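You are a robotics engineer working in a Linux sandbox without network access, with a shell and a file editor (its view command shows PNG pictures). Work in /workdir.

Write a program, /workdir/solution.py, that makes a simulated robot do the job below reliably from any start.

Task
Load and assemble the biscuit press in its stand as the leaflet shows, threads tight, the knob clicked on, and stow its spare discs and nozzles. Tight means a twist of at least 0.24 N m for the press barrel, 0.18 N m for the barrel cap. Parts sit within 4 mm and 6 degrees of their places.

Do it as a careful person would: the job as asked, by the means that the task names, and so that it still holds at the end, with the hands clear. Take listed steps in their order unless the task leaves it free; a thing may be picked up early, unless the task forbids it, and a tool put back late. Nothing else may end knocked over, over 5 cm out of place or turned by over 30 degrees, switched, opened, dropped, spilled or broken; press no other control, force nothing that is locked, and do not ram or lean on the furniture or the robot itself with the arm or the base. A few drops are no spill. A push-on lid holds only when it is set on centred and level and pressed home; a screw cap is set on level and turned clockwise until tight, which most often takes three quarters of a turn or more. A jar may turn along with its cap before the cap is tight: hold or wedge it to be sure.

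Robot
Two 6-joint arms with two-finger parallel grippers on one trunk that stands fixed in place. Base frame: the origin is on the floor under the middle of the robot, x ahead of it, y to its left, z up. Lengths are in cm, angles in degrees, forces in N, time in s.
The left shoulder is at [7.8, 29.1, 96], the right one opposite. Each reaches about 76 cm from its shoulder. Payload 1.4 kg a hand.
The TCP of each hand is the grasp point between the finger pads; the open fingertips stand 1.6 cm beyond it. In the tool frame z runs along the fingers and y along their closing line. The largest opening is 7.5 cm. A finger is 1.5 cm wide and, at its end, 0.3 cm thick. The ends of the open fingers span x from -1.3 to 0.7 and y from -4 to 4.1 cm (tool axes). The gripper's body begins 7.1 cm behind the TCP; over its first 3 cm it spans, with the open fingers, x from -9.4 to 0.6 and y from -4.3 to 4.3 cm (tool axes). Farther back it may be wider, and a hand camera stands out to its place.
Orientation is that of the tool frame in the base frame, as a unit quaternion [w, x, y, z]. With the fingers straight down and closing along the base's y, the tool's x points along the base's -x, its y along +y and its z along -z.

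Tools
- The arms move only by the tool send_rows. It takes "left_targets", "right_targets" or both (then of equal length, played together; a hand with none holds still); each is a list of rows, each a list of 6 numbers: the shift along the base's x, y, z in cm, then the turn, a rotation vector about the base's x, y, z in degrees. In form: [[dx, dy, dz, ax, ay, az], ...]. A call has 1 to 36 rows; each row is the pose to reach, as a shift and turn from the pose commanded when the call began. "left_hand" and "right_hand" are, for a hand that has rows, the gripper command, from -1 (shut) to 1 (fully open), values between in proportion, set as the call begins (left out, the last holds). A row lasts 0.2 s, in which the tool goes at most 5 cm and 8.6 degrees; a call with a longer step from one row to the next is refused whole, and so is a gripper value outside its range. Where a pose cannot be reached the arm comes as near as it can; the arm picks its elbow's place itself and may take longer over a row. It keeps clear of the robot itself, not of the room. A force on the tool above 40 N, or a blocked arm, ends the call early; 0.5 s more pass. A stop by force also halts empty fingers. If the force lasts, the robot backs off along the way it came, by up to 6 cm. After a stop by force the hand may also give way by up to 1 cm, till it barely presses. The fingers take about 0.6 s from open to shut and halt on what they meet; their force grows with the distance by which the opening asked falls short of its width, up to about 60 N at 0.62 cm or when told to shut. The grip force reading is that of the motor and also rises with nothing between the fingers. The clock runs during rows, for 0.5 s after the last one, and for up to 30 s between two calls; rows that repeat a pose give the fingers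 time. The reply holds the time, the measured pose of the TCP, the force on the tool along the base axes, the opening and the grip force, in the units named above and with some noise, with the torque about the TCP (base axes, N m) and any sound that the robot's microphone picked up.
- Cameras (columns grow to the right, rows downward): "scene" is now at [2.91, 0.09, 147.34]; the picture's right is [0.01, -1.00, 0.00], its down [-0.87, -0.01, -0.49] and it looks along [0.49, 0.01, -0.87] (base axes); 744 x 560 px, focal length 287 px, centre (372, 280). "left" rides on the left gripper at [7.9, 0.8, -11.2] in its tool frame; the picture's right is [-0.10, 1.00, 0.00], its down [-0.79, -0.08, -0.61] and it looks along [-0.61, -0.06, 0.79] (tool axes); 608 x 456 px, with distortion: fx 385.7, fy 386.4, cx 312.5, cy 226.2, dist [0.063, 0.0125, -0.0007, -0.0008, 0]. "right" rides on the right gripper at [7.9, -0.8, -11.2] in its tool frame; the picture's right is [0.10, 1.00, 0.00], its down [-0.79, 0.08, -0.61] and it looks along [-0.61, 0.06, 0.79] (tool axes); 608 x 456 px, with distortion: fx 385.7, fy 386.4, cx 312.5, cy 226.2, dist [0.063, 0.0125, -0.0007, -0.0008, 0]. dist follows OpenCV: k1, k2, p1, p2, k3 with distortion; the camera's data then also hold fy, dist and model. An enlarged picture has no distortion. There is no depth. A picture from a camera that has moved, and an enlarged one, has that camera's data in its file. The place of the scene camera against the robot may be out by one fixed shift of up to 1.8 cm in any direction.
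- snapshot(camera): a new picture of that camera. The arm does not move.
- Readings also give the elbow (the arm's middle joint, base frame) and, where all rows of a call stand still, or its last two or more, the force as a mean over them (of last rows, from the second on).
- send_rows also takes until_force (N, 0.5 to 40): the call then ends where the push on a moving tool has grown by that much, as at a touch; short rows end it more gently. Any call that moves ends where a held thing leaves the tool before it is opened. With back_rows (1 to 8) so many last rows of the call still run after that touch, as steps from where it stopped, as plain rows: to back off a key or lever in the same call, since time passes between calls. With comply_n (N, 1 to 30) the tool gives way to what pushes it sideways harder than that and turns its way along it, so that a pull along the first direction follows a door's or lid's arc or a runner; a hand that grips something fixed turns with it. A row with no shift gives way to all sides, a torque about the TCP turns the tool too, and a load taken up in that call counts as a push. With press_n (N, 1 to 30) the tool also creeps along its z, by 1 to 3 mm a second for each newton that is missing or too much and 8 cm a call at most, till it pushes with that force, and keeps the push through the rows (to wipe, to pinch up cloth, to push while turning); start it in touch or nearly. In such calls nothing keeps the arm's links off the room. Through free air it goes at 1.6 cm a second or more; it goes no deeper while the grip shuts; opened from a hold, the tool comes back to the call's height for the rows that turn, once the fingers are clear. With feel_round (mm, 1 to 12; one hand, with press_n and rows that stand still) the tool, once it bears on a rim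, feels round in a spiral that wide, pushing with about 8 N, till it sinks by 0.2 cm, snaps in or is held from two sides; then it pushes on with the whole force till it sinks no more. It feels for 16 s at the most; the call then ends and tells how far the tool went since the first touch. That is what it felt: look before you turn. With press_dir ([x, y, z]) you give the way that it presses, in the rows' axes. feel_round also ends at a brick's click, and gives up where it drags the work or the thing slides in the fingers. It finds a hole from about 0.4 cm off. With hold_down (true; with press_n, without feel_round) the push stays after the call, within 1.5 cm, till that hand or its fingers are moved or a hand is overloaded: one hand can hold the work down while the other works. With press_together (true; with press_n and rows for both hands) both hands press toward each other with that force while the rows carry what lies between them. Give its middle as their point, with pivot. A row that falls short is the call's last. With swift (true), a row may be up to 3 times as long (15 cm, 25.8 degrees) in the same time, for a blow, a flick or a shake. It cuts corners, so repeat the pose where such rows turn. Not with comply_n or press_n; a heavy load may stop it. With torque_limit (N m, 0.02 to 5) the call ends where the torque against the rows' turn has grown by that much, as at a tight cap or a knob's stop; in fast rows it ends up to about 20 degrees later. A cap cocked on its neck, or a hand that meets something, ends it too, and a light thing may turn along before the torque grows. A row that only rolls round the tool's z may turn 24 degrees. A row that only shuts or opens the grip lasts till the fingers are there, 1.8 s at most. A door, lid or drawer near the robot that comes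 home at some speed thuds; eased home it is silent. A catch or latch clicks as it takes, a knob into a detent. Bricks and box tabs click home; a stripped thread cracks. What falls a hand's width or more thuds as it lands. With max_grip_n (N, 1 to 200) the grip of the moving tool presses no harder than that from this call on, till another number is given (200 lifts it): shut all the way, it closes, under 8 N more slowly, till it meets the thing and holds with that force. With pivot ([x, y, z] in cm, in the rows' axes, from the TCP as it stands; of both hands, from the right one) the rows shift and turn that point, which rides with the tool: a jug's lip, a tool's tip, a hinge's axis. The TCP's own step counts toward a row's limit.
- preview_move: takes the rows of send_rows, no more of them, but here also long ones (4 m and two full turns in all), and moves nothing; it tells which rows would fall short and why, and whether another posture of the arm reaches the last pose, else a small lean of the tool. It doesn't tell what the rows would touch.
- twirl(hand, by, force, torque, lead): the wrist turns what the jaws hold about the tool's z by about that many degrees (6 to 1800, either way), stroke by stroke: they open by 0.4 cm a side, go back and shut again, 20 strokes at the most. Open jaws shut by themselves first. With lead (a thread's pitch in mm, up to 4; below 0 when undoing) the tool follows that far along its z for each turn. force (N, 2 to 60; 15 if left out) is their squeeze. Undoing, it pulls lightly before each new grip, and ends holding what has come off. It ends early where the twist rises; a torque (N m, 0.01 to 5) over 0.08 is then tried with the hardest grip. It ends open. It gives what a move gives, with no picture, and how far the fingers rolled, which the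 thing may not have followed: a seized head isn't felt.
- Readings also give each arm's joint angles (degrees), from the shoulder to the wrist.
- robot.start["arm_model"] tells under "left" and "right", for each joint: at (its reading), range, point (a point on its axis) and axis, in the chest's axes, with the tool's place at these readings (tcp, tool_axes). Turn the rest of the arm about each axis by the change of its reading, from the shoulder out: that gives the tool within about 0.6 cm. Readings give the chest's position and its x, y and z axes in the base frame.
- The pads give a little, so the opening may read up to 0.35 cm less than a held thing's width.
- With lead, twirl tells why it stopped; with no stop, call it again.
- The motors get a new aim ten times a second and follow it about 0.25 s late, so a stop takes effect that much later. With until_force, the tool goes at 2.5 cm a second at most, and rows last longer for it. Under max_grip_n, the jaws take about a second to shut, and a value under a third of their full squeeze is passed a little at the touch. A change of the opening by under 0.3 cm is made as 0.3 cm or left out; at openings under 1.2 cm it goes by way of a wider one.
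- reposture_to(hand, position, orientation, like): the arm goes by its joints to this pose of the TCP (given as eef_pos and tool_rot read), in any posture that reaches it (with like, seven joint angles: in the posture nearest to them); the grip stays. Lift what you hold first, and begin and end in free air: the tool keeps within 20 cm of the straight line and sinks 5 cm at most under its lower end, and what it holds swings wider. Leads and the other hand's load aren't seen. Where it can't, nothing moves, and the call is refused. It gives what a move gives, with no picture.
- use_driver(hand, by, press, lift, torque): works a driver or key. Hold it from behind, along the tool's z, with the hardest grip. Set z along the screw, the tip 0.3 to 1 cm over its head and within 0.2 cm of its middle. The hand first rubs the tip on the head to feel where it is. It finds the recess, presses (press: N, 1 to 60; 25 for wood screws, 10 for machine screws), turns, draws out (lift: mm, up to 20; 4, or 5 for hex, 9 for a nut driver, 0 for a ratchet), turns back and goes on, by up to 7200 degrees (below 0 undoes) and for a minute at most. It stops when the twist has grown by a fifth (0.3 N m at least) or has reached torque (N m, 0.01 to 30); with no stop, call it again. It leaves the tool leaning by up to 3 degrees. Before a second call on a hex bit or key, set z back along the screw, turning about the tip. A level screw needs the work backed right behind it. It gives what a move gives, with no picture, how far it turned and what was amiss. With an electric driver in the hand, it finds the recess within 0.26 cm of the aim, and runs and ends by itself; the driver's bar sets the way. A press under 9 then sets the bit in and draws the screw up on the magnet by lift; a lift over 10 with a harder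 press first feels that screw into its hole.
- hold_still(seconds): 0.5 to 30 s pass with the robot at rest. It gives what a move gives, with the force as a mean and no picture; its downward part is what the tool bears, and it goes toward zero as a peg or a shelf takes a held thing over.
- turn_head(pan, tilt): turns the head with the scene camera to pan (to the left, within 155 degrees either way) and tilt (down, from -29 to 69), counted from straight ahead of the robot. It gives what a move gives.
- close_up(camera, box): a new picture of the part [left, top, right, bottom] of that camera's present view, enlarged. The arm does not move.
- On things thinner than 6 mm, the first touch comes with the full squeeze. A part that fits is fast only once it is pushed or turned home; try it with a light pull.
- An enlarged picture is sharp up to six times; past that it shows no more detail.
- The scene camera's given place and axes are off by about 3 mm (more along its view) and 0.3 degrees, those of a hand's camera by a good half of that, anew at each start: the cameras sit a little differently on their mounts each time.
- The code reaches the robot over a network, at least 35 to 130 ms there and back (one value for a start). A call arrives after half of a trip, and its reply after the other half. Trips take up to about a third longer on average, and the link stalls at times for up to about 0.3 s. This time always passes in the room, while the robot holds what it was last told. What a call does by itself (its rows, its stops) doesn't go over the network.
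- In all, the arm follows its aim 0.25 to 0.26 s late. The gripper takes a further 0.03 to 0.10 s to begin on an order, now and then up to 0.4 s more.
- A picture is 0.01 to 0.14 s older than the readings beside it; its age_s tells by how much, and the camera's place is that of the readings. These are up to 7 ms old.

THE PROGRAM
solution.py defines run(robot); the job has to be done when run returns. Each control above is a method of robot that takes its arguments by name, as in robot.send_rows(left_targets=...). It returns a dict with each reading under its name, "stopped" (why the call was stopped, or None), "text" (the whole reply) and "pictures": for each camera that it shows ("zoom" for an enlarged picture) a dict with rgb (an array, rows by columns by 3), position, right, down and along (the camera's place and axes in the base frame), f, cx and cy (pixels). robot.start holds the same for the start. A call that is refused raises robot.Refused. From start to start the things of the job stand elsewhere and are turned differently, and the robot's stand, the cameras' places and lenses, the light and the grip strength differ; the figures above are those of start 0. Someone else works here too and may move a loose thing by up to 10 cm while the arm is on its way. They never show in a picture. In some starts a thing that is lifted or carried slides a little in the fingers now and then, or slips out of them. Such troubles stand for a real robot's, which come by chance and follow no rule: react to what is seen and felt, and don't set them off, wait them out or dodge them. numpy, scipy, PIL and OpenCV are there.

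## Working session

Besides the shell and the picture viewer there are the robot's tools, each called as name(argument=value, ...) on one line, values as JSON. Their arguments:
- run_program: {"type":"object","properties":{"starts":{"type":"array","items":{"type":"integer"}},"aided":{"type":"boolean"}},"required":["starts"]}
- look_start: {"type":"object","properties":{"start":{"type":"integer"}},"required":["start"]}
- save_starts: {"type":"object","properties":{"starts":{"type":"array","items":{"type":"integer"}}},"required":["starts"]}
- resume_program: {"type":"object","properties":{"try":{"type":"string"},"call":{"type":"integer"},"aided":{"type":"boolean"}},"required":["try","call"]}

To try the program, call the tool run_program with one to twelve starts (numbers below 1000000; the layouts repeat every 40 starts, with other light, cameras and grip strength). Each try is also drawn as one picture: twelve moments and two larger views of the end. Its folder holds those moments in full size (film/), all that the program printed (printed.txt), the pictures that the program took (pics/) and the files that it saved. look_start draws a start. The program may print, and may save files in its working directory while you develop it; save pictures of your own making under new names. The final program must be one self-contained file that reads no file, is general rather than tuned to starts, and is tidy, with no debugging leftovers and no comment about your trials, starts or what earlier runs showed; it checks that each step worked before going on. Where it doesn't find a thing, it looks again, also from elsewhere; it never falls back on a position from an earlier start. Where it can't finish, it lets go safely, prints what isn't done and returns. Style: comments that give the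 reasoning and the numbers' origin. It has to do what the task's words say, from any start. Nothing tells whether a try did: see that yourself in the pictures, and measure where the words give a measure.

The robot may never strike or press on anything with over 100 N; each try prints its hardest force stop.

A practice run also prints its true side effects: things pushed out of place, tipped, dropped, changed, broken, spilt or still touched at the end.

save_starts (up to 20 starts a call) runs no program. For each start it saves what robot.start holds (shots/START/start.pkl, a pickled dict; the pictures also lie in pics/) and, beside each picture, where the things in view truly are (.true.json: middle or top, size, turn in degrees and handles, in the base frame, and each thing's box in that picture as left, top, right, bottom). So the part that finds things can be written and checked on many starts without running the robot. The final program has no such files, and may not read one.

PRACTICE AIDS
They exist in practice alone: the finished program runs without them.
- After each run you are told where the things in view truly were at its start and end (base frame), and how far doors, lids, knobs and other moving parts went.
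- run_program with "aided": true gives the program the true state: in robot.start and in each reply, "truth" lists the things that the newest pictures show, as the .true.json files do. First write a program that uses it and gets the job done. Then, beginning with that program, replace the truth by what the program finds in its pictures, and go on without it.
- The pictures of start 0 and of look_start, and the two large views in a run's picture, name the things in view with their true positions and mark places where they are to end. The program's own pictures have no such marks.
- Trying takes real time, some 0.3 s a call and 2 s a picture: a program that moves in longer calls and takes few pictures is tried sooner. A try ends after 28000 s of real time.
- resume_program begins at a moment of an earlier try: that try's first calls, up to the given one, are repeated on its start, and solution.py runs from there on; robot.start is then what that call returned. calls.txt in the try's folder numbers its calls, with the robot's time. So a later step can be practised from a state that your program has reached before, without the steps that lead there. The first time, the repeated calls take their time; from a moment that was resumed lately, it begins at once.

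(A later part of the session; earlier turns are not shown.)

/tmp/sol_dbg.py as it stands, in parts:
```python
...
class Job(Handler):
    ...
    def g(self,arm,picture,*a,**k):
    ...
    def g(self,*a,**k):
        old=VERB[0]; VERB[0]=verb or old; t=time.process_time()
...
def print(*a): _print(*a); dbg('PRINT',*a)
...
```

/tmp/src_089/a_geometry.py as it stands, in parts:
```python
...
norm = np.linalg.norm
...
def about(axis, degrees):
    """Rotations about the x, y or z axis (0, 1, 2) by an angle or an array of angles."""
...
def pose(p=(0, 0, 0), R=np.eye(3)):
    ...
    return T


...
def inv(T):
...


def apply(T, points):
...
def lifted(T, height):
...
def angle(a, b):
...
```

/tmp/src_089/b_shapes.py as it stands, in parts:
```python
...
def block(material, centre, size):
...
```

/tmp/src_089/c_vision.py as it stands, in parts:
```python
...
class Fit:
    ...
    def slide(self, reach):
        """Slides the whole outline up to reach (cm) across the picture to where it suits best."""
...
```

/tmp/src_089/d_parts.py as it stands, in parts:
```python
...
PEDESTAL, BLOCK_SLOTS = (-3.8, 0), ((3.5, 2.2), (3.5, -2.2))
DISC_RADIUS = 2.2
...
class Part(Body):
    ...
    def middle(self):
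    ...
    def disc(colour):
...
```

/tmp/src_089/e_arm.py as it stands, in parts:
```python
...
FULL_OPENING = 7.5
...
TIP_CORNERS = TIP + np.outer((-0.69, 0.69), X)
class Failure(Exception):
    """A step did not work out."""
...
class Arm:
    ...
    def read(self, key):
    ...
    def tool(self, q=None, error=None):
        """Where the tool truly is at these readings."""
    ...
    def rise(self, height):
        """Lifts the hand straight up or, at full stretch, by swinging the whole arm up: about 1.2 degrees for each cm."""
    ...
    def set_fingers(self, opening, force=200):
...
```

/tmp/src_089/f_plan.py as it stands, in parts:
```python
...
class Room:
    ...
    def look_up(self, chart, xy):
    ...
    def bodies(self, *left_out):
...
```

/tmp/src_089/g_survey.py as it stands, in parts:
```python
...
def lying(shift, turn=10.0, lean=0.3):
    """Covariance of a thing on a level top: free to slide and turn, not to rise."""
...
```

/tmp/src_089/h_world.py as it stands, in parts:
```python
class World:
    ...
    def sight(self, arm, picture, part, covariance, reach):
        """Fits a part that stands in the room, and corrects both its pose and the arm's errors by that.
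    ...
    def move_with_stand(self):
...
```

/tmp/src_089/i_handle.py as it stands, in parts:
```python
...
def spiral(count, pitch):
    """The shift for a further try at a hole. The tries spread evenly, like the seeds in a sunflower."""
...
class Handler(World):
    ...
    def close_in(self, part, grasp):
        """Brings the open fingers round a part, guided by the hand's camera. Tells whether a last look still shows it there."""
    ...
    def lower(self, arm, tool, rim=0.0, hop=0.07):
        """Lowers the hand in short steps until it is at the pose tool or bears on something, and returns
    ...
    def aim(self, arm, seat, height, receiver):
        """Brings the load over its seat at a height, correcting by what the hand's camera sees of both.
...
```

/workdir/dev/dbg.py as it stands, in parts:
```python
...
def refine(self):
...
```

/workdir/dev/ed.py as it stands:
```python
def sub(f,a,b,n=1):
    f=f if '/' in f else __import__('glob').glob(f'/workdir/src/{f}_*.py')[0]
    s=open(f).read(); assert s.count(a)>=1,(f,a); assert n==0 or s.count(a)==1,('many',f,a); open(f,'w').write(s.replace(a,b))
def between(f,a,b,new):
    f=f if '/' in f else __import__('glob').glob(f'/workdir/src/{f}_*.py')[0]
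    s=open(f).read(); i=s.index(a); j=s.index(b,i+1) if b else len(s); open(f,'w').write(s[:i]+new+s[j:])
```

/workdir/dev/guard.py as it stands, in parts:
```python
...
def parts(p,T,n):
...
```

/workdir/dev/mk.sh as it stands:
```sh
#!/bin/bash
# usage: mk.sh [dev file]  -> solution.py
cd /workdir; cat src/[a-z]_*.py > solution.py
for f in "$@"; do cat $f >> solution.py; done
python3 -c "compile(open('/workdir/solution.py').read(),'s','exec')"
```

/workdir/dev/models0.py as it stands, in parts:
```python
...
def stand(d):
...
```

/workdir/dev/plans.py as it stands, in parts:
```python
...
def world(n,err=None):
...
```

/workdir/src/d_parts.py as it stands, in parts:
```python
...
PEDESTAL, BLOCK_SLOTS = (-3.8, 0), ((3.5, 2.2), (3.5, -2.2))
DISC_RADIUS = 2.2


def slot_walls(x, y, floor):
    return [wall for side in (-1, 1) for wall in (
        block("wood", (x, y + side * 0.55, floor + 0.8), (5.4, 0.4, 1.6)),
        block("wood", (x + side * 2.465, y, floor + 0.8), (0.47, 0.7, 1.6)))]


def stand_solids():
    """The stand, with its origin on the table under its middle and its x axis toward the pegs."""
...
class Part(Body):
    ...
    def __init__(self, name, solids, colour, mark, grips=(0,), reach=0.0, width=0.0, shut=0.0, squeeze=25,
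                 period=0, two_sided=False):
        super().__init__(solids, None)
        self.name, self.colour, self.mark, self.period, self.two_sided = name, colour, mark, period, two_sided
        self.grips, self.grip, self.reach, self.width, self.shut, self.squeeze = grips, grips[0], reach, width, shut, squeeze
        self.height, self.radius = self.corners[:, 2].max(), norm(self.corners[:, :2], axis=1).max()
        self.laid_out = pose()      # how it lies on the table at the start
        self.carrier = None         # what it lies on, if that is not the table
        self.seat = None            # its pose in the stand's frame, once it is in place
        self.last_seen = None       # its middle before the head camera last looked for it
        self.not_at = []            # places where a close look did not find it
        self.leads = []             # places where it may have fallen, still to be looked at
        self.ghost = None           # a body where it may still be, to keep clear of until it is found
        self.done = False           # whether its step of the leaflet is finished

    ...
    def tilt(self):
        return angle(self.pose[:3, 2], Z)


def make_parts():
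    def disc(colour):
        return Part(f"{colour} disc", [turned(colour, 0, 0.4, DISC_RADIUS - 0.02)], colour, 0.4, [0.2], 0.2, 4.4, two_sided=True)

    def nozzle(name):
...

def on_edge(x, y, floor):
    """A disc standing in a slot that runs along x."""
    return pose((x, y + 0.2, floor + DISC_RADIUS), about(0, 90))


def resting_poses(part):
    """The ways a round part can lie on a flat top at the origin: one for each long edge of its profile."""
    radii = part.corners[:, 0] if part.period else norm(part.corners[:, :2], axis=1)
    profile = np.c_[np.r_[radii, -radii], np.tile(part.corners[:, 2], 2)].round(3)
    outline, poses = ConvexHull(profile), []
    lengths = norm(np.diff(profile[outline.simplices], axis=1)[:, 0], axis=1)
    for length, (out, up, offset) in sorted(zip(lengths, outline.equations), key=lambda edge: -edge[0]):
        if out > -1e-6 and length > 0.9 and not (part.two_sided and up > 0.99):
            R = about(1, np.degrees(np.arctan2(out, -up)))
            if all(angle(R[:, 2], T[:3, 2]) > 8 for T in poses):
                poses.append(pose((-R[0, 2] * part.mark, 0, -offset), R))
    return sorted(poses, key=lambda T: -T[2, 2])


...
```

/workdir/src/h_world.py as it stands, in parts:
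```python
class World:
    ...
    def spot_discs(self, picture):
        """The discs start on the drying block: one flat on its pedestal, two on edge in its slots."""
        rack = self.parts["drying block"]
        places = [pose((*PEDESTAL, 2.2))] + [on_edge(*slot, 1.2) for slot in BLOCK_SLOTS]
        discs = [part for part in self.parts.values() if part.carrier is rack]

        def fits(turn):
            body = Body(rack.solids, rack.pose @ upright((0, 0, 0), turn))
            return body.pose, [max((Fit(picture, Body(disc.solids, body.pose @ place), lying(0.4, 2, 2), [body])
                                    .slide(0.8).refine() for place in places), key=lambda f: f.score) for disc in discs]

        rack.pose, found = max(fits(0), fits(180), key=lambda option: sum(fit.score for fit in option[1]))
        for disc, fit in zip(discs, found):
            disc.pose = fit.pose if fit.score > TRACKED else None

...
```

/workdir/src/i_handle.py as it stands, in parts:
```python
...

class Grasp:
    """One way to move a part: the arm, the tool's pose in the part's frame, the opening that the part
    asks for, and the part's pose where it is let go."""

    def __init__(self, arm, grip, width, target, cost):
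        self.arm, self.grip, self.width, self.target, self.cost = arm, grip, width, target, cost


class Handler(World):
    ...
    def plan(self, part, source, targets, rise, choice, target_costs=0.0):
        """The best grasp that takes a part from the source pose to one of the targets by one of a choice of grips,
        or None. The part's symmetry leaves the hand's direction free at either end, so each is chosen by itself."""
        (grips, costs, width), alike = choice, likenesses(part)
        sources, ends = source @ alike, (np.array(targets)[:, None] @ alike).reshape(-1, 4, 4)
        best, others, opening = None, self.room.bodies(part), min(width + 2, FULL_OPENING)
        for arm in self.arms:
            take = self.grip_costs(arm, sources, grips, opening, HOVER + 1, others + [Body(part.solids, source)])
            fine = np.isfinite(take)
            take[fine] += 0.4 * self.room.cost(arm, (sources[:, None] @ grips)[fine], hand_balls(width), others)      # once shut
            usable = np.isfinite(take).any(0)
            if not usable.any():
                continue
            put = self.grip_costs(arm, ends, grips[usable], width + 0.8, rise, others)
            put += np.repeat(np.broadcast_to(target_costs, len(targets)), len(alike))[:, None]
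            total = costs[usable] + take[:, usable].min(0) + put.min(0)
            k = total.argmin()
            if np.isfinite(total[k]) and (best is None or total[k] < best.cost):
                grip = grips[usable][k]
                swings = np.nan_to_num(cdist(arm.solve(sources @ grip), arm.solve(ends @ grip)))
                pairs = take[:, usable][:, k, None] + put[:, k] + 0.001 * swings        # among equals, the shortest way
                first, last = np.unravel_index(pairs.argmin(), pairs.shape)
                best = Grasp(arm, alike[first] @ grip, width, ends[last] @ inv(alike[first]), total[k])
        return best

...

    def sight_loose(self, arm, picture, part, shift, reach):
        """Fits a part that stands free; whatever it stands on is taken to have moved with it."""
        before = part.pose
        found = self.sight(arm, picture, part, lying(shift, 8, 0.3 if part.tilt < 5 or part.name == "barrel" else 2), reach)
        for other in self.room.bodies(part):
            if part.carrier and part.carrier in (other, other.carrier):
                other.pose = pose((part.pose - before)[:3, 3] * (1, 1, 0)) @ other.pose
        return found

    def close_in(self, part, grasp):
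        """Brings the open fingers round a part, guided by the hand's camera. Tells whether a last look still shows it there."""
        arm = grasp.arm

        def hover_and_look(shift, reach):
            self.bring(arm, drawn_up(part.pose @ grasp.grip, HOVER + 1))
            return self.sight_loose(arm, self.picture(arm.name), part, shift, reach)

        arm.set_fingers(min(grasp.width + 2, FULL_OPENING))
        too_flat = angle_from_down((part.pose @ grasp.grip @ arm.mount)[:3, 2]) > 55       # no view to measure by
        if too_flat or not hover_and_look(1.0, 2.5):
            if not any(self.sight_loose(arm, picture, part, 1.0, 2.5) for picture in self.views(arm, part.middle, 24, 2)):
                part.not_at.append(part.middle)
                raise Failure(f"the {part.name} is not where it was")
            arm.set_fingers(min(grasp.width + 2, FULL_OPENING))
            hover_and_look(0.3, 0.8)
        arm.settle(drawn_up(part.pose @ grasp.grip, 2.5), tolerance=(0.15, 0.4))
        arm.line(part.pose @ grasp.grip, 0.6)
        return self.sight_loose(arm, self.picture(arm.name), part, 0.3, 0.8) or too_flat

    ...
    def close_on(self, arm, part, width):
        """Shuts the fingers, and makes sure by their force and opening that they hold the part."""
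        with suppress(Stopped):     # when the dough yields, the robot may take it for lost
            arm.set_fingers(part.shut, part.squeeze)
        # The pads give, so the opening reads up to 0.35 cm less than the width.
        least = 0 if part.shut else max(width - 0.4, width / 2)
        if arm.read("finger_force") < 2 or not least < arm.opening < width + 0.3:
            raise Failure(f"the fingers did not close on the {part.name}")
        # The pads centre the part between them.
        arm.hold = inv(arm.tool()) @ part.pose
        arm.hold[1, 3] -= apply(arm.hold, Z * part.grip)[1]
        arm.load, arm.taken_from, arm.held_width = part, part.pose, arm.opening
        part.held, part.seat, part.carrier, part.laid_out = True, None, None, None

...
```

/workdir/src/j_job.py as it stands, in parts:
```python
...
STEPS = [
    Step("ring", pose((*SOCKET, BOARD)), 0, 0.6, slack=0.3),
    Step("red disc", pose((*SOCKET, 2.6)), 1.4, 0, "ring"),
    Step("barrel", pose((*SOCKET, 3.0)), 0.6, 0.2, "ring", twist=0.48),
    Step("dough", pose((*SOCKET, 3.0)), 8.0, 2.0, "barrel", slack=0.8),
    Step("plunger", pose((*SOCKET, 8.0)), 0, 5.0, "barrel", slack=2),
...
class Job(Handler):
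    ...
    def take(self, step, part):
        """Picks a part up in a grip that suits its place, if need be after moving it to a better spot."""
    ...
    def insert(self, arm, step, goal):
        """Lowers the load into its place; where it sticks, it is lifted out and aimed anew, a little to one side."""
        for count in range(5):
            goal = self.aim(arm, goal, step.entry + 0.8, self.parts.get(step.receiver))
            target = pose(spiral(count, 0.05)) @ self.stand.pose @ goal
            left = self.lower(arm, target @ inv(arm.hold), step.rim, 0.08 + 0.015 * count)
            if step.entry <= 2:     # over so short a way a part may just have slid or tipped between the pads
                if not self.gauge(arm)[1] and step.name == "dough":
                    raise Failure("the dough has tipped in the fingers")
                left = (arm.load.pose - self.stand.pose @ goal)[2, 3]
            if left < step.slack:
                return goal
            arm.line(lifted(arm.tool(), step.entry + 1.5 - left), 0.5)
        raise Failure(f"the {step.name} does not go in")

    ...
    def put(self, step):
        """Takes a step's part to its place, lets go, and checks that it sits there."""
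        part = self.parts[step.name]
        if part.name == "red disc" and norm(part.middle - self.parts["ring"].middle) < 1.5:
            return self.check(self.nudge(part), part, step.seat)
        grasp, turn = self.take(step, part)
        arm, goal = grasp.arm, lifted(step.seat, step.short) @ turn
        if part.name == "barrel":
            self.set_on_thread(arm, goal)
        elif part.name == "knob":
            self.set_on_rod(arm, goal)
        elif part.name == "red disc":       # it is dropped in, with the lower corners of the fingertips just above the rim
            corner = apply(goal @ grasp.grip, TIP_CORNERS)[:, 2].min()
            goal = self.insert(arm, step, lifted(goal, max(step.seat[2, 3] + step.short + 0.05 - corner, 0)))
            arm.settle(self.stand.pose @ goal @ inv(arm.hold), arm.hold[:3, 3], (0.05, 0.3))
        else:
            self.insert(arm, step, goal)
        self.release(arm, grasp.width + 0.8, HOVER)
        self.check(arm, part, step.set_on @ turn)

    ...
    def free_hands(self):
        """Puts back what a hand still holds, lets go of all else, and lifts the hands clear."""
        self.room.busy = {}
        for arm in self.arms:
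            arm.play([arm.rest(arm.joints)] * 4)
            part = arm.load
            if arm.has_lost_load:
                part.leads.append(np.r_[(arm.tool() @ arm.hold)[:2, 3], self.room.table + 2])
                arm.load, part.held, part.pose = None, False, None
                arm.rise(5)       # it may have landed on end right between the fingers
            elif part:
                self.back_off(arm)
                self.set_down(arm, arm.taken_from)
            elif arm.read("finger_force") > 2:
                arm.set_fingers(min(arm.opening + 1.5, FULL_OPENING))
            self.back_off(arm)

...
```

```bash
cd /workdir; cat > /tmp/e1.py <<'E'
exec(open('/workdir/dev/ed.py').read())
sub('i','''class Grasp:
''','''def tips_above(tool, height):
    """By how much a tool pose has to be raised for the fingertips' lowest corners to be above a height."""
    return max(height - apply(tool, TIP_CORNERS)[:, 2].min(), 0)


class Grasp:
''')
sub('i','''            usable = np.isfinite(take).any(0)
''','''            for missed in part.missed:      # a grip that has failed makes those within some 20 degrees of it less welcome
                take += 2 * np.exp(-4 * (((sources[:, None] @ grips - missed)[..., :3, :3]) ** 2).sum((2, 3)))
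            usable = np.isfinite(take).any(0)
''')
sub('i','''    def sight_loose(self, arm, picture, part, shift, reach):
        """Fits a part that stands free; whatever it stands on is taken to have moved with it."""
        before = part.pose
''','''    def sight_slotted(self, arm, picture, disc, shift, reach):
        """Fits the drying block, and then a disc in its slot: seen edge-on, the disc alone hardly shows how high it is."""
        rack = disc.carrier
        before = rack.pose
        if not self.sight(arm, picture, rack, lying(shift, 5), reach):
            return None
        for other in self.room.bodies():
            if other.carrier is rack:
                other.pose = rack.pose @ min(BLOCK_PLACES, key=lambda place: norm((before @ place - other.pose)[:3, 3]))
        return self.sight(arm, picture, disc, lying(0.1, 2, 2), 0.4)

    def sight_loose(self, arm, picture, part, shift, reach):
        """Fits a part that stands free; whatever it stands on is taken to have moved with it."""
        if part.slotted and self.sight_slotted(arm, picture, part, shift, reach):
            return True
        before = part.pose
''')
sub('i','''                other.pose = pose((part.pose - before)[:3, 3] * (1, 1, 0)) @ other.pose
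        return found
''','''                other.pose = pose((part.pose - before)[:3, 3] * (1, 1, 0)) @ other.pose
        return found is not None
''')
sub('i','''        arm = grasp.arm
        if not self.close_in(part, grasp):      # someone''','''        arm, tool = grasp.arm, part.pose @ grasp.grip
        if part.slotted and grasp.width < 1:        # the slot's walls end only 0.6 cm below the disc's centre
            grasp.grip = inv(part.pose) @ lifted(tool, tips_above(tool, part.middle[2] + 0.15))
        if not self.close_in(part, grasp):      # someone''')
sub('i','''            raise Failure(f"the fingers did not close on the {part.name}")
''','''            part.missed.append(arm.tool())
            raise Failure(f"the fingers did not close on the {part.name}")
''')
sub('i','''        part = arm.load
        part.pose, part.held, arm.load = arm.tool() @ arm.hold, False, None
        arm.set_fingers(min(opening, FULL_OPENING), part.squeeze)
        arm.rise(rise)
''','''        """Lets go and rises. Fingers that can't open have spread against something, and would take that along."""
        part, opening = arm.load, min(opening, FULL_OPENING)
        part.pose, part.held, arm.load = arm.tool() @ arm.hold, False, None
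        for _ in range(2):      # the gripper may be late
            if arm.opening < opening - 0.4:
                arm.set_fingers(opening, part.squeeze)
        if arm.opening < opening - 0.4:
            arm.set_fingers(min((arm.opening + arm.held_width) / 2, arm.opening - 0.35), part.squeeze)
        arm.rise(rise)
''')
sub('d','''DISC_RADIUS = 2.2
''','''DISC_RADIUS = 2.2


def on_edge(x, y, floor):
    """A disc standing in a slot that runs along x."""
    return pose((x, y + 0.2, floor + DISC_RADIUS), about(0, 90))


BLOCK_PLACES = [pose((*PEDESTAL, 2.2))] + [on_edge(*slot, 1.2) for slot in BLOCK_SLOTS]     # of the discs, at the start
''')
sub('d','''def on_edge(x, y, floor):
    """A disc standing in a slot that runs along x."""
    return pose((x, y + 0.2, floor + DISC_RADIUS), about(0, 90))


def resting_poses''','''def resting_poses''')
sub('d','''        self.leads = []  ''','''        self.missed = []        # tool poses at which the fingers did not close on it
        self.leads = []  ''')
sub('d','''        return angle(self.pose[:3, 2], Z)
''','''        return angle(self.pose[:3, 2], Z)

    @property
    def slotted(self):
        """Whether it is a disc that stands in a slot of the drying block."""
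        return self.carrier is not None and self.carrier.name == "drying block" and abs(self.pose[2, 2]) < 0.5
''')
sub('h','''        places = [pose((*PEDESTAL, 2.2))] + [on_edge(*slot, 1.2) for slot in BLOCK_SLOTS]
''','')
sub('h','''.slide(0.8).refine() for place in places), key=lambda f: f.score) for disc in discs]''','''.slide(0.8).refine() for place in BLOCK_PLACES), key=lambda f: f.score) for disc in discs]''')
sub('j','''            target = pose(spiral(count, 0.05)) @ self.stand.pose @ goal
            left = self.lower(arm, target @ inv(arm.hold), step.rim, 0.08 + 0.015 * count)
''','''            rim = step.rim
            if step.name == "dough":        # the fingertips fit into the barrel's mouth, but could not open there
                spare = tips_above(goal @ inv(arm.hold), step.seat[2, 3] + self.parts["barrel"].height + 0.6)
                goal = lifted(goal, spare)
            target = pose(spiral(count, 0.05)) @ self.stand.pose @ goal
            left = self.lower(arm, target @ inv(arm.hold), step.rim, 0.08 + 0.015 * count)
''')
sub('j','''            rim = step.rim
            if step.name == "dough":        # the fingertips fit into the barrel's mouth, but could not open there
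                spare = tips_above(goal @ inv(arm.hold), step.seat[2, 3] + self.parts["barrel"].height + 0.6)
                goal = lifted(goal, spare)
''','''            if step.name == "dough":        # the fingertips fit into the barrel's mouth, but could not open there
                goal = lifted(goal, tips_above(goal @ inv(arm.hold), step.seat[2, 3] + self.parts["barrel"].height + 0.6))
''')
sub('j','''            corner = apply(goal @ grasp.grip, TIP_CORNERS)[:, 2].min()
            goal = self.insert(arm, step, lifted(goal, max(step.seat[2, 3] + step.short + 0.05 - corner, 0)))
''','''            goal = self.insert(arm, step, lifted(goal, tips_above(goal @ grasp.grip, step.seat[2, 3] + step.short + 0.05)))
''')
E
python3 /tmp/e1.py && dev/mk.sh && grep -n "release(" src/*.py; grep -n "sight_loose" dev/dbg.py dev/exp11.py; cat dev/dbg.py | head -120; cat dev/exp11.py dev/quit.py
```

```text
src/i_handle.py:184:        self.release(arm, arm.opening + 1.6, HOVER)
src/i_handle.py:258:    def release(self, arm, opening, rise):
src/j_job.py:289:        self.release(arm, grasp.width + 0.8, HOVER)

# ---- development wrappers ----
import pickle,time,os,traceback,sys,glob
exec(open('/workdir/dev/draw.py').read())
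np.set_printoptions(precision=2,suppress=True,linewidth=200)
LOGF=open('dbg.txt','w'); CALLS=[0]; W=[None]; FITS=[]; TIMES={}; T0=time.time()
_print=print
def dbg(*a): _print(f'[{CALLS[0]}]',*a,file=LOGF,flush=True)
_call=Link.call
def call(self,control,**k):
    t0=time.time(); r=_call(self,control,**k); TIMES[control]=TIMES.get(control,np.zeros(2))+(1,time.time()-t0)
    if control!='preview_move': CALLS[0]+=1
    if r.get('stopped') or 'leant' in r.get('text','') or 'sound' in r.get('text','').lower() or 'hear' in r.get('text','').lower(): dbg('TEXT',control,r.get('stopped'),[l for l in r['text'].split('\n') if not l.startswith(('left_','right_','chest','head','t:'))])
    return r
Link.call=call
def wrapfit(name):
    f=getattr(World,name)
    def g(self,arm,picture,*a,**k):
        del FITS[:]; n=0; r=f(self,arm,picture,*a,**k)
        ft=(TRK[0] if name!='sight_fingers' else FITS[-1]) if FITS else None
        if ft is not None:
            dbg(' ',name,getattr(ft.body,'name','dough' if name=='sight_load' else '?'),bool(r),f'sc {ft.score:.2f} '+'/'.join(f'{x.score:.2f}' for x in FITS)+f' col {ft.colour_share(0):.2f} seen {ft.seen:.0f} cam',ft.state[:6],'body',ft.state[6:])
            if name!='sight_fingers':
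                cv2.imwrite(f'ov/{CALLS[0]:04d}.png',np.asarray(picture.shot['rgb'])[...,::-1])
                pickle.dump(dict(shot={k:v for k,v in picture.shot.items() if k!='rgb'},hue=self.hues[arm.name],start=ft.start,prior=ft.prior,state=ft.state,score=ft.score,truth=self.link.reading.get('truth'),stand=self.stand.pose,result=(bool(r),ft.body.pose),name=getattr(ft.body,'name','dough'),held=ft.body.held,opening=arm.opening,
                    others=[(getattr(b,'name','hand'),b.pose,b.held) for b in ft.others]),open(f"ov/{CALLS[0]:04d}_{len(picture.__dict__.get('dbgfits',[]))}.pkl",'wb'))
            picture.__dict__.setdefault('dbgfits',[]).append(ft)
            cv2.imwrite(f'ov/{CALLS[0]:04d}_{arm.name[0]}.jpg',overlay(picture.dbgfits,1.5,crop=False)[...,::-1])
        del FITS[:]
        return r
    setattr(World,name,g)
os.makedirs('ov',exist_ok=True)
_refine=Fit.refine
def refine(self):
    _refine(self); FITS.append(self); del FITS[:-40]; return self
Fit.refine=refine
TRK=[None]; _track=track
def track(*a,**k):
    TRK[0]=_track(*a,**k); return TRK[0]
wrapfit('sight'); wrapfit('sight_fingers'); wrapfit('sight_load')
VERB=[False]; JV=[False]; FOL=open('follows.pkl','wb')
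_follow=Arm.follow
def follow(self,path,*a,**k):
    q0=self.joints; d0=self.drag.copy(); r=_follow(self,path,*a,**k)
    pickle.dump(dict(c=CALLS[0],arm=self.name,q0=q0,path=np.array(path),q=self.joints,drag=d0,F=self.read('contact_force'),load=self.load.name if self.load else None),FOL); FOL.flush()
    if VERB[0]: dbg('   follow at',(self.tool()@self.hold)[:3,3] if self.load else apply(self.tool(),TIP),'miss',step_between(self.tool(),self.tool(path[-1])),'F',self.read('contact_force'))
    if JV[0]: dbg('   J want',path[-1]-q0,'miss',path[-1]-self.joints,'drag',self.drag[0],self.drag[1])
    return r
Arm.follow=follow
_settle=Arm.settle
def settle(self,T,point=TIP,*a,**k):
    c=CALLS[0]; _settle(self,T,point,*a,**k); dbg('  settle',CALLS[0]-c,'calls, miss',apply(T,point)-apply(self.tool(),point),step_between(self.tool(),T)[3:])
Arm.settle=settle
_sf=Arm.set_fingers
def sf(self,o,*a,**k):
    _sf(self,o,*a,**k); dbg('  fingers',o,'->',self.opening,self.read('finger_force'))
Arm.set_fingers=sf
def save(w,tag):
    st=dict(calls=CALLS[0],hues=w.hues,room={k:v for k,v in w.room.__dict__.items() if k not in('parts','busy')},overview=(w.overview.shot,w.overview.table_hue),
        parts={n:{k:(v.name if k=='carrier' and v else v) for k,v in p.__dict__.items() if k in('pose','seat','held','carrier','laid_out','done','not_at','leads','last_seen')} for n,p in w.parts.items()},
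        arms=[{k:(v.name if k=='load' and v else v) for k,v in a.__dict__.items() if k!='link'} for a in w.arms],
        extra={k:v for k,v in w.__dict__.items() if isinstance(v,(int,float,set,bool,np.ndarray))})
    pickle.dump(st,open(f'state_{CALLS[0]}.pkl','wb')); dbg('SAVED',tag)
def restore(cls,robot,path):
    st=pickle.load(open(path,'rb'))
    pics=robot.start.get('pictures',{})
    for n in('left','right'): pics.setdefault(n,st['overview'][0])
    robot.start['pictures']=pics
    for k,v in (('chest position',[0.02,-0.02,96.0]),): robot.start.setdefault(k,v)
    w=cls(robot); w.hues=st['hues']; w.room.__dict__.update(st['room']); w.overview=Picture(*st['overview']); CALLS[0]=st['calls']; w.__dict__.update(st['extra'])
    for n,d in st['parts'].items(): w.parts[n].__dict__.update(d); w.parts[n].carrier=w.parts.get(d.get('carrier'))
    for a,d in zip(w.arms,st['arms']):
        a.__dict__.update(d); a.load=w.parts[d['load']] if d['load'] else None
    return w

def begin(cls,robot):
    if robot.start['t']>0:
        path=open('/workdir/dev/resume.txt').read().strip(); return restore(cls,robot,glob.glob('/workdir/runs/'+path)[0])
    w=cls(robot); w.survey(); dbg({n:(p.middle.round(1).tolist() if p.pose is not None else None) for n,p in w.parts.items()}); save(w,'survey'); return w
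def tr(r,names):
    return ' '.join(f"{t['name'][-6:]}{t['centre']}y{t['yaw']:.0f}t{t['tilt']}" for t in r.get('truth',[]) if any(n in t['name'] for n in names))
def wraplog(cls,name,verb=False,show=lambda r:r):
    f=getattr(cls,name)
    def g(self,*a,**k):
        old=VERB[0]; VERB[0]=verb or old; t=time.process_time()
        try: r=f(self,*a,**k)
        finally: VERB[0]=old
        dbg(name,show(r),f'{time.process_time()-t:.1f}s'); return r
    setattr(cls,name,g)
wraplog(Handler,'lower',True); wraplog(Job,'stroke'); wraplog(Job,'turning_range',show=lambda r:(r[0].name,angle(r[1][:3,2],-Z),r[2]))
wraplog(Job,'take',show=lambda r:(r[0].arm.name,round(r[0].cost,1),'tilt',angle((r[0].target@r[0].grip)[:3,2],-Z).round()))
_bd=Arm.bear_down
def bd(self,path,force,**k):
    r=_bd(self,path,force,**k); dbg('   bear',force,'z',self.tool()[2,3].round(2),'lag',(path[-1]-self.joints)[5].round(2),'F',self.read('contact_force'),'M',self.read('moment')); return r
Arm.bear_down=bd
def print(*a): _print(*a); dbg('PRINT',*a)
wraplog(World,'look_round',show=lambda r:{n[:6]:(p.middle.round().astype(int).tolist() if p.pose is not None else None) for n,p in W[0].parts.items() if p.seat is None}); wraplog(World,'find_missing',show=lambda r:[p.name for p in W[0].missing()]); wraplog(Job,'push_knob')
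_co=Job.carry_out
def co(self,step):
    _co(self,step)
    dbg('DONE',step.name,f"t={self.link.reading['t']:.0f}",tr(self.link.reading,[step.name.split()[-1]])); save(self,step.name)
Job.carry_out=co
_ss=Job.sight_seated
def ss(self,arm,picture,part):
    e=part.pose; del FITS[:]; r=_ss(self,arm,picture,part)
    if part.name in('dough','red disc'): cv2.imwrite(f'ov/{CALLS[0]:04d}.png',np.asarray(picture.shot['rgb'])[...,::-1])
    dbg('seated?',part.name,None if r is None else ((apply(r,Z*part.grip)-apply(e,Z*part.grip)),angle(e[:3,2],r[:3,2]).round(1)),np.array([f.score for f in FITS]) if FITS else ''); return r
Job.sight_seated=ss
_ga=Handler.gauge
def ga(self,arm):
    r=_ga(self,arm); dbg('gauge',arm.load.name,r[1],f'sc {TRK[0].score:.2f} load',(inv(self.stand.pose)@arm.load.pose)[:3,3],tr(self.link.reading,[arm.load.name.split()[-1]]+['end ring']*(arm.load.name=='barrel'))); return r
Handler.gauge=ga
wraplog(Arm,'support')
_sk=World.seek
def sk(self,part):
    if not part.leads: return
    L=np.array(part.leads); t=time.process_time(); _sk(self,part)
    dbg('SEEK',part.name,L.round().tolist(),'->',None if part.pose is None else (part.middle.round(1).tolist(),'tilt',round(part.tilt),'hd',round(heading(part.pose[:3,2]))),f'{time.process_time()-t:.0f}s',tr(self.link.reading,[part.name.split()[-1]])); save(self,'seek')
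World.seek=sk
_sfa=search_fallen
def search_fallen(picture,part,room,bodies,place=None):
    t=time.process_time(); fits=list(_sfa(picture,part,room,bodies,place)); best=sorted(fits,key=lambda f:-merit(f,part))[:3]
    dbg('  fallen',part.name,f'{time.process_time()-t:.0f}s',[(round(merit(f,part),2),round(f.score,2),apply(f.pose,Z*part.height/2).round(1).tolist(),round(angle(f.pose[:3,2],Z))) for f in best])
    k=f'ov/{CALLS[0]:04d}_f{len(glob.glob(f"ov/{CALLS[0]:04d}_f*.pk"))}'
    pickle.dump(dict(shot=picture.shot,hue=picture.table_hue,pose=picture.pose,part=part.name,place=place,truth=W[0].link.reading.get('truth'),room={k:v for k,v in room.__dict__.items() if k not in('parts','busy')},
        poses={n:p.pose for n,p in room.parts.items()},hand=[(b.solids[0].material,b.pose) for b in bodies if b.held],opening=[a.opening for a in W[0].arms]),open(k+'.pk','wb')) if not picture.shot['f']>500 or best else 0
    if best: cv2.imwrite(k+'.jpg',overlay(best[:1],1.5,crop=False)[...,::-1])
    return fits
_run=run; _Job=Job
def run(robot):
    global Job
    def make(robot):
        w=W[0]=begin(_Job,robot); w.survey=lambda:None; return w
    Job=make
    try: _run(robot)
    except Exception: dbg(traceback.format_exc())
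    dbg('TIMES',{k:v.round().tolist() for k,v in TIMES.items()},'cpu',round(time.process_time()),'wall',round(time.time()-T0))
    if W[0]:
        try:
            r=W[0].link.call('snapshot',camera='scene'); cv2.imwrite('end.png',np.asarray(W[0].enlarged(W[0].stand.middle+(4,0,0),(12,16)).shot['rgb'])[...,::-1])
        except Exception: pass
_pu=Arm.pulse
def pu(self,q,force):
    r=_pu(self,q,force); dbg('pulse',force,'tip',apply(self.tool(),TIP),'dq',self.joints-q,'F',self.read('contact_force'),'give',round(self.give(q),2),'snap' in r['text']); return r
Arm.pulse=pu

# no long searches while developing
_sw=World.sweep; SW=[0]
def sw(self):
    SW[0]+=1
    if any(p.laid_out is None and p.carrier is None for p in self.missing()): raise RuntimeError('long search')
    return _sw(self)
World.sweep=sw
```

```bash
cd /workdir; cat > /tmp/e2.py <<'E'
exec(open('/workdir/dev/ed.py').read())
sub('i','''        for _ in range(2):      # the gripper may be late
            if arm.opening < opening - 0.4:
                arm.set_fingers(opening, part.squeeze)
''','''        arm.set_fingers(opening, part.squeeze)
''')
sub('j','''        for count in range(5):
            goal = self.aim(arm, goal, step.entry + 0.8''','''        rim = step.rim
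        for count in range(5):
            goal = self.aim(arm, goal, step.entry + 0.8''')
sub('j','''                goal = lifted(goal, tips_above(goal @ inv(arm.hold), step.seat[2, 3] + self.parts["barrel"].height + 0.6))
''','''                higher = tips_above(goal @ inv(arm.hold), step.seat[2, 3] + self.parts["barrel"].height + 0.6)
                goal, rim = lifted(goal, higher), rim - higher
''')
sub('j','target @ inv(arm.hold), step.rim, 0.08','target @ inv(arm.hold), rim, 0.08')
E
python3 /tmp/e2.py && dev/mk.sh
grep -h "fingers " runs/08[5-8]_*/dbg.txt | awk '$2=="fingers" && $3>0 {d=$3-$5; if (d>0.15) print $3,$5,$6}' | sort | uniq -c | sort -k2,2n | head -40
cat > dev/plans2.py <<'E'
import sys
A=sys.argv[1:]; sys.argv=sys.argv[:1]
exec(open('/workdir/dev/plans.py').read().split("if __name__")[0])
for n in map(int,A):
    j=world(n); out=[]
    if j.stand.pose is None: continue
    for step in STEPS:
        p=j.parts[step.name]
        if p.pose is None: out.append('?'); continue
        got=[]
        def pick(part,g): got.append(f"{g.arm.name[0]}{g.cost:.0f}{'F' if g.width<.5 else 'R' if p.height<.5 else ''}({angle((part.pose@g.grip)[:3,2],-Z):.0f},{angle((g.target@g.grip)[:3,2],-Z):.0f})"); part.carrier=None
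        def set_down(arm,t): p.pose=t
        j.pick,j.set_down=pick,set_down
        try: j.take(step,p); out.append(step.name[:3]+':'+'+'.join(got))
        except Failure as e: out.append(f'{step.name[:4]}:FAIL')
        p.seat=step.seat; j.move_with_stand()
    print(n,' '.join(out),flush=True)
E
(OMP_NUM_THREADS=1 timeout 200 python3 dev/plans2.py $(seq 0 19) > /tmp/p0.txt 2>&1 &  OMP_NUM_THREADS=1 timeout 200 python3 dev/plans2.py $(seq 20 39) > /tmp/p1.txt 2>&1; wait); cat /tmp/p0.txt /tmp/p1.txt
```

```text
0 rin:l2(22,23) red:r2R(30,30) bar:l5(28,60)+l0(0,0) dou:l0(7,8) plu:l1(15,15) cap:l1(8,8) kno:l1(15,15) blu:r1F(0,30) yel:r1F(0,30) fir:r1(0,0) sec:r0(0,0)
1 rin:l1(7,8) red:r2R(22,23) bar:l5(41,45)+l1(15,15) dou:l1(23,23) plu:l2(30,30) cap:l2(23,23) kno:l2(23,23) blu:r1F(2,30) yel:r1F(1,30) fir:r0(0,0) sec:r0(0,0)
2 rin:l0(0,0) red:r2R(30,30) bar:l4(36,53)+l0(0,0) dou:l0(7,8) plu:l1(23,23) cap:l4(30,30) kno:l1(15,15) blu:r1F(0,30) yel:r1R(15,15) fir:r1(0,0) sec:l3(22,23)
3 rin:l1(7,8) red:r0R(0,0) bar:l11(32,75)+l0(0,0) dou:r0(7,8) plu:r0(8,8) cap:l1(8,8) kno:r1(15,15) blu:l4F(50,20) yel:l5F(50,20) fir:r1(8,8) sec:r0(0,0)
4 rin:l0(0,0) red:r2R(28,30) bar:l6(11,0)+l4(38,53)+l0(0,0) dou:l0(7,8) plu:l1(15,15) cap:l1(8,8) kno:l1(15,15) blu:r2F(0,40) yel:r1F(0,30) fir:r3(15,15) sec:r0(0,0)
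5 rin:l1(15,15) red:r0R(9,8) bar:l8(27,68)+l0(0,0) dou:l0(0,0) plu:l0(7,8) cap:l0(0,0) kno:l1(15,15) blu:r1F(10,30) yel:r1F(0,20) fir:r0(0,0) sec:r4(30,30)
6 rin:l0(0,0) red:l0R(6,8) bar:l6(32,60)+l0(0,0) dou:l0(8,8) plu:l1(15,15) cap:l1(7,8) kno:l1(15,15) blu:r2F(0,40) yel:r1F(0,30) fir:r3(23,23) sec:r1(7,8)
7 rin:l0(0,0) red:r2R(28,30) bar:l8(27,68)+l0(8,8) dou:l1(15,15) plu:l1(22,23) cap:l1(15,15) kno:l1(15,15) blu:r2F(1,30) yel:r1F(0,30) fir:r1(7,8) sec:r0(0,0)
8 rin:r0(7,8) red:r0R(0,0) bar:l4(34,53)+r0(0,0) dou:r0(0,0) plu:r4(45,45) cap:r4(30,30) kno:r1(15,15) blu:r0R(1,0) yel:r1R(8,8) fir:r0(0,0) sec:l1(8,8)
9 rin:l0(0,0) red:r0R(0,0) bar:l5(32,60)+l0(0,0) dou:l0(8,8) plu:l1(15,15) cap:l1(7,8) kno:l1(15,15) blu:r0F(0,20) yel:r0F(1,20) fir:r0(0,0) sec:r1(0,0)
10 rin:l0(0,0) red:r0R(8,8) bar:l6(32,60)+l0(0,0) dou:l0(0,0) plu:l0(8,8) cap:l1(0,0) kno:l0(7,8) blu:r2F(20,30) yel:r1F(10,20) fir:r1(0,0) sec:r0(0,0)
11 rin:l1(0,0) red:r1R(15,15) bar:l6(32,53)+l0(0,0) dou:l0(0,0) plu:l1(15,15) cap:l1(7,8) kno:l0(8,8) blu:r1F(1,30) yel:r1F(0,20) fir:r1(0,0) sec:r0(0,0)
12 rin:l9(45,45)+r2(23,23) red:r1R(15,15) bar:l8(25,68)+r1(23,23) dou:r2(30,30) plu:l3(37,38) cap:l5(38,38) kno:l3(38,38) blu:r2F(0,20) yel:r0F(0,20) fir:r1(7,8) sec:r2(15,15)
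13 rin:r0(0,0) red:r0R(2,0) bar:l6(32,60)+r0(0,0) dou:r0(8,8) plu:l2(30,30) cap:r4(30,30) kno:r1(15,15) blu:r0F(2,20) yel:r0F(1,20) fir:r0(0,0) sec:r0(0,0)
14 rin:l0(0,0) red:l0R(0,0) bar:l6(23,68)+l0(0,0) dou:l1(8,8) plu:l1(23,23) cap:l1(15,15) kno:l1(15,15) blu:r1F(0,30) yel:r1F(10,20) fir:r0(0,0) sec:r0(0,0)
15 rin:l0(0,0) ? bar:l7(23,68)+l0(0,0) dou:l0(8,8) plu:l1(15,15) cap:l2(23,23) kno:l1(15,15) ? ? fir:r0(0,0) sec:r1(8,8)
16 rin:l0(7,8) red:r0R(1,0) bar:l6(12,8)+l4(38,53)+l0(0,0) dou:l0(0,0) plu:l0(7,8) cap:l0(0,0) kno:l0(0,0) blu:r1F(1,30) yel:r1F(1,20) fir:r4(30,30) sec:r1(15,15)
17 rin:l0(0,0) red:r2R(23,23) bar:l5(12,8)+l4(38,53)+l0(0,0) dou:l0(0,0) plu:l1(15,15) cap:l1(8,8) kno:l0(8,8) blu:r1R(15,18) yel:r1F(0,30) fir:r5(8,8) sec:l12(38,38)
18 rin:r0(0,0) red:r0R(0,0) bar:l6(30,60)+r0(0,0) dou:r0(8,8) plu:l2(30,30) cap:l23(30,30) ? blu:r0F(0,10) yel:r0F(0,10) fir:r0(0,0) sec:r0(0,0)
19 ? red:r0R(0,0) bar:r7(41,45)+l0(0,0) ? plu:l0(0,0) cap:l1(8,8) ? blu:r0F(1,20) yel:r0F(0,20) fir:r2(15,15) sec:r2(23,23)
20 rin:l0(0,0) red:r2R(30,30) bar:l6(8,8)+l4(38,53)+l0(0,0) dou:l0(8,8) plu:l1(15,15) cap:l1(8,8) kno:l1(15,15) blu:r2R(23,25) yel:r1F(0,20) firs:FAIL sec:r2(0,0)
21 rin:l0(0,0) red:r0R(0,0) bar:l4(38,53)+l0(0,0) dou:l0(0,0) plu:l0(8,8) cap:l0(0,0) kno:l0(8,8) blu:r1F(0,20) yel:r1F(0,20) fir:r0(0,0) sec:l1(0,0)
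22 rin:l5(30,30) red:r0R(0,0) bar:l5(13,15)+l5(38,53)+r0(8,8) dou:r1(15,15) plu:l2(30,30) cap:l2(22,23) kno:l2(22,23) blu:r0F(0,20) yel:r0F(0,20) fir:r0(0,0) sec:r0(0,0)
23 rin:l1(0,0) red:r1R(23,23) bar:l6(30,60)+l0(8,8) dou:l1(15,15) plu:l1(23,23) cap:l2(15,15) kno:l1(23,23) blu:r1F(0,20) yel:r0F(0,20) fir:r1(0,0) sec:r0(0,0)
24 rin:l1(15,15) red:r0R(8,8) bar:l6(8,8)+l6(31,60)+l1(15,15) dou:l1(23,23) plu:l2(30,30) cap:l2(23,23) kno:l1(23,23) blu:r1F(0,20) yel:r1F(0,20) fir:r0(0,0) sec:r0(0,0)
25 rin:l0(0,0) red:r0R(0,0) bar:l5(10,0)+r4(38,53)+r0(0,0) dou:r0(0,0) plu:l1(15,15) cap:l1(8,8) kno:l0(15,15) blu:r0F(0,20) yel:r1F(10,20) fir:r1(0,0) sec:r31(23,23)
26 rin:l0(0,0) ? bar:l7(38,53)+l0(8,8) dou:l1(15,15) plu:l1(23,23) cap:l2(15,15) kno:l1(23,23) ? ? fir:r0(0,0) sec:r0(0,0)
27 rin:l2(15,15) red:r0R(0,0) bar:l16(47,53)+r0(8,8) dou:r1(23,23) ? cap:l3(23,23) kno:r1(23,23) blu:r1F(0,20) yel:r0F(0,20) fir:r0(0,0) ?
28 rin:r2(15,15) red:r0R(0,0) bar:l8(47,53)+r0(0,0) dou:r0(0,0) plu:r0(8,8) cap:l5(38,38) kno:l3(38,38) blu:r0R(8,8) yel:r0R(8,8) fir:r0(0,0) sec:r1(0,0)
29 rin:l0(0,0) red:r1R(23,23) bar:l4(38,53)+l0(0,0) dou:l0(0,0) plu:l1(15,15) cap:l1(8,8) kno:l0(8,8) blu:r3R(30,30) yel:r1F(20,20) fir:r1(8,8) sec:r0(0,0)
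30 rin:l0(0,0) red:r0R(1,0) bar:r4(34,53)+r0(8,8) dou:r1(15,15) plu:l1(23,23) cap:l2(23,23) kno:l2(30,30) blu:r0F(1,20) yel:r1F(1,20) fir:r0(0,0) sec:r0(0,0)
31 rin:r0(8,8) red:r0R(0,0) bar:l4(38,53)+l0(0,0) dou:l0(0,0) plu:l1(15,15) cap:l0(0,0) kno:l0(8,8) blu:r0F(0,20) yel:r1F(0,20) fir:r2(23,23) sec:r1(8,8)
32 rin:l0(8,8) red:r0R(0,0) bar:l5(15,15)+l4(38,53)+l0(0,0) dou:l0(0,0) plu:l0(8,8) cap:l0(0,0) kno:l0(8,8) blu:r0R(8,8) yel:r0R(8,8) fir:r4(30,30) sec:r1(15,15)
33 rin:l2(23,23) red:r0R(0,0) bar:l8(25,68)+l0(0,0) dou:l0(8,8) plu:l0(0,0) cap:l0(0,0) kno:l4(30,30) blu:r1F(0,20) yel:r1F(0,20) fir:l0(0,0) sec:r0(0,0)
34 rin:l0(0,0) red:r0R(0,0) bar:l5(12,8)+l4(38,53)+l0(0,0) dou:l0(8,8) plu:l1(15,15) cap:l1(8,8) kno:l0(8,8) blu:r1F(0,20) yel:r1F(0,20) fir:r0(0,0) sec:r1(0,0)
```

```bash
cd /workdir; ls surv | tr '\n' ' '; ls -d runs/*_start{20,60,100,140,25,65,105,145,17,57,97,137,177,18,58,98,138,178} 2>/dev/null | tr '\n' ' '; cat > dev/t20.py <<'E'
import sys
A=sys.argv[1:]; sys.argv=sys.argv[:1]
exec(open('/workdir/dev/plans.py').read().split("if __name__")[0])
for n,names in ((20,['first nozzle']),(25,['second nozzle']),(17,['second nozzle']),(18,['cap'])):
    j=world(n); r=j.room
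    print(n,getattr(j,'note',''),{k:p.middle.round(1).tolist() for k,p in j.parts.items() if p.pose is not None and k in names+['stand']})
    for k in names:
        xy=j.parts[k].middle[:2]; print('  backdrop',r.look_up(r.backdrop,xy),'clutter',r.look_up(r.clutter,xy),'bare',r.look_up(r.bare,xy))
E
python3 dev/t20.py; sed -n '/^def chart_table/,/^def /p' src/g_survey.py
```

```text
0.pkl 1.pkl 10.pkl 11.pkl 12.pkl 13.pkl 16.pkl 19.pkl 2.pkl 22.pkl 3.pkl 30.pkl 38.pkl 4.pkl 5.pkl 6.pkl 7.pkl 8.pkl 9.pkl runs/050_start17 runs/055_start17 runs/056_start17 runs/056_start20 runs/067_start58 runs/073_start65 20 [by270 0.17] {'stand': [49.2, 4.1, 74.9], 'first nozzle': [52.7, -16.0, 74.9]}
  backdrop 2.6536955364170924 clutter 2.5 bare 2.5
25 [by0 0.31] {'stand': [41.5, -7.2, 74.9], 'second nozzle': [52.4, -23.8, 74.9]}
  backdrop 2.539296162325301 clutter 2.5495097567963922 bare 2.5495097567963922
17 [by0 0.41] {'stand': [46.7, 4.6, 74.9], 'second nozzle': [55.3, -1.0, 74.9]}
  backdrop 2.539296162325301 clutter 2.5495097567963922 bare 2.5495097567963922
18 [by0 0.19] {'stand': [45.2, -11.1, 74.9], 'cap': [64.4, 17.6, 73.8]}
  backdrop 5.363357157601944 clutter 4.0 bare 4.0
def chart_table(room, picture, bodies):
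    """Marks from an overview where the table is bare, where other things stand, and where it ends at a leaflet or the wall."""
    cells = np.stack(np.meshgrid(*map(np.arange, room.SHAPE), indexing="ij"), -1) * room.CELL + room.CORNER
    pixels = picture.pixel(np.c_[cells.reshape(-1, 2), np.full(cells[..., 0].size, room.table)]).reshape(cells.shape)
    top, glare = (norm(picture.hue_off("table"), axis=2) < 0.1) & (picture.light > -0.7), picture.burnt.all(2)
    top = (top & binary_fill_holes(top & ~glare)).astype(np.float32)        # sheer white counts only amid the table's green
    top = cv2.morphologyEx((sample(top, pixels) > 0.5).astype(np.uint8), cv2.MORPH_OPEN, np.ones((3, 5), np.uint8))
    top |= sample(covered_by(picture, bodies, 4).astype(np.float32), pixels) > 0.5
    top = cv2.morphologyEx(top, cv2.MORPH_CLOSE, np.ones((7, 7), np.uint8))
    _, labels, stats, _ = cv2.connectedComponentsWithStats(top)
    top = labels == 1 + stats[1:, cv2.CC_STAT_AREA].argmax()
    in_front = np.maximum.accumulate(top[::-1], axis=0)[::-1] | ~top.any(0)
    outline = cv2.fillConvexPoly(np.ones(room.SHAPE, np.uint8), cv2.convexHull(cv2.findNonZero(top.astype(np.uint8))), 0)
    room.bare, room.beyond = distance_transform_edt(top) * room.CELL, distance_transform_edt(outline) * room.CELL
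    foreign = cv2.morphologyEx(((outline == 0) & ~top).astype(np.uint8), cv2.MORPH_OPEN, np.ones((9, 9), np.uint8))
    room.clutter = distance_transform_edt(1 - foreign) * room.CELL
    room.backdrop = distance_transform_edt(in_front, (0.89, 1)) * room.CELL
```

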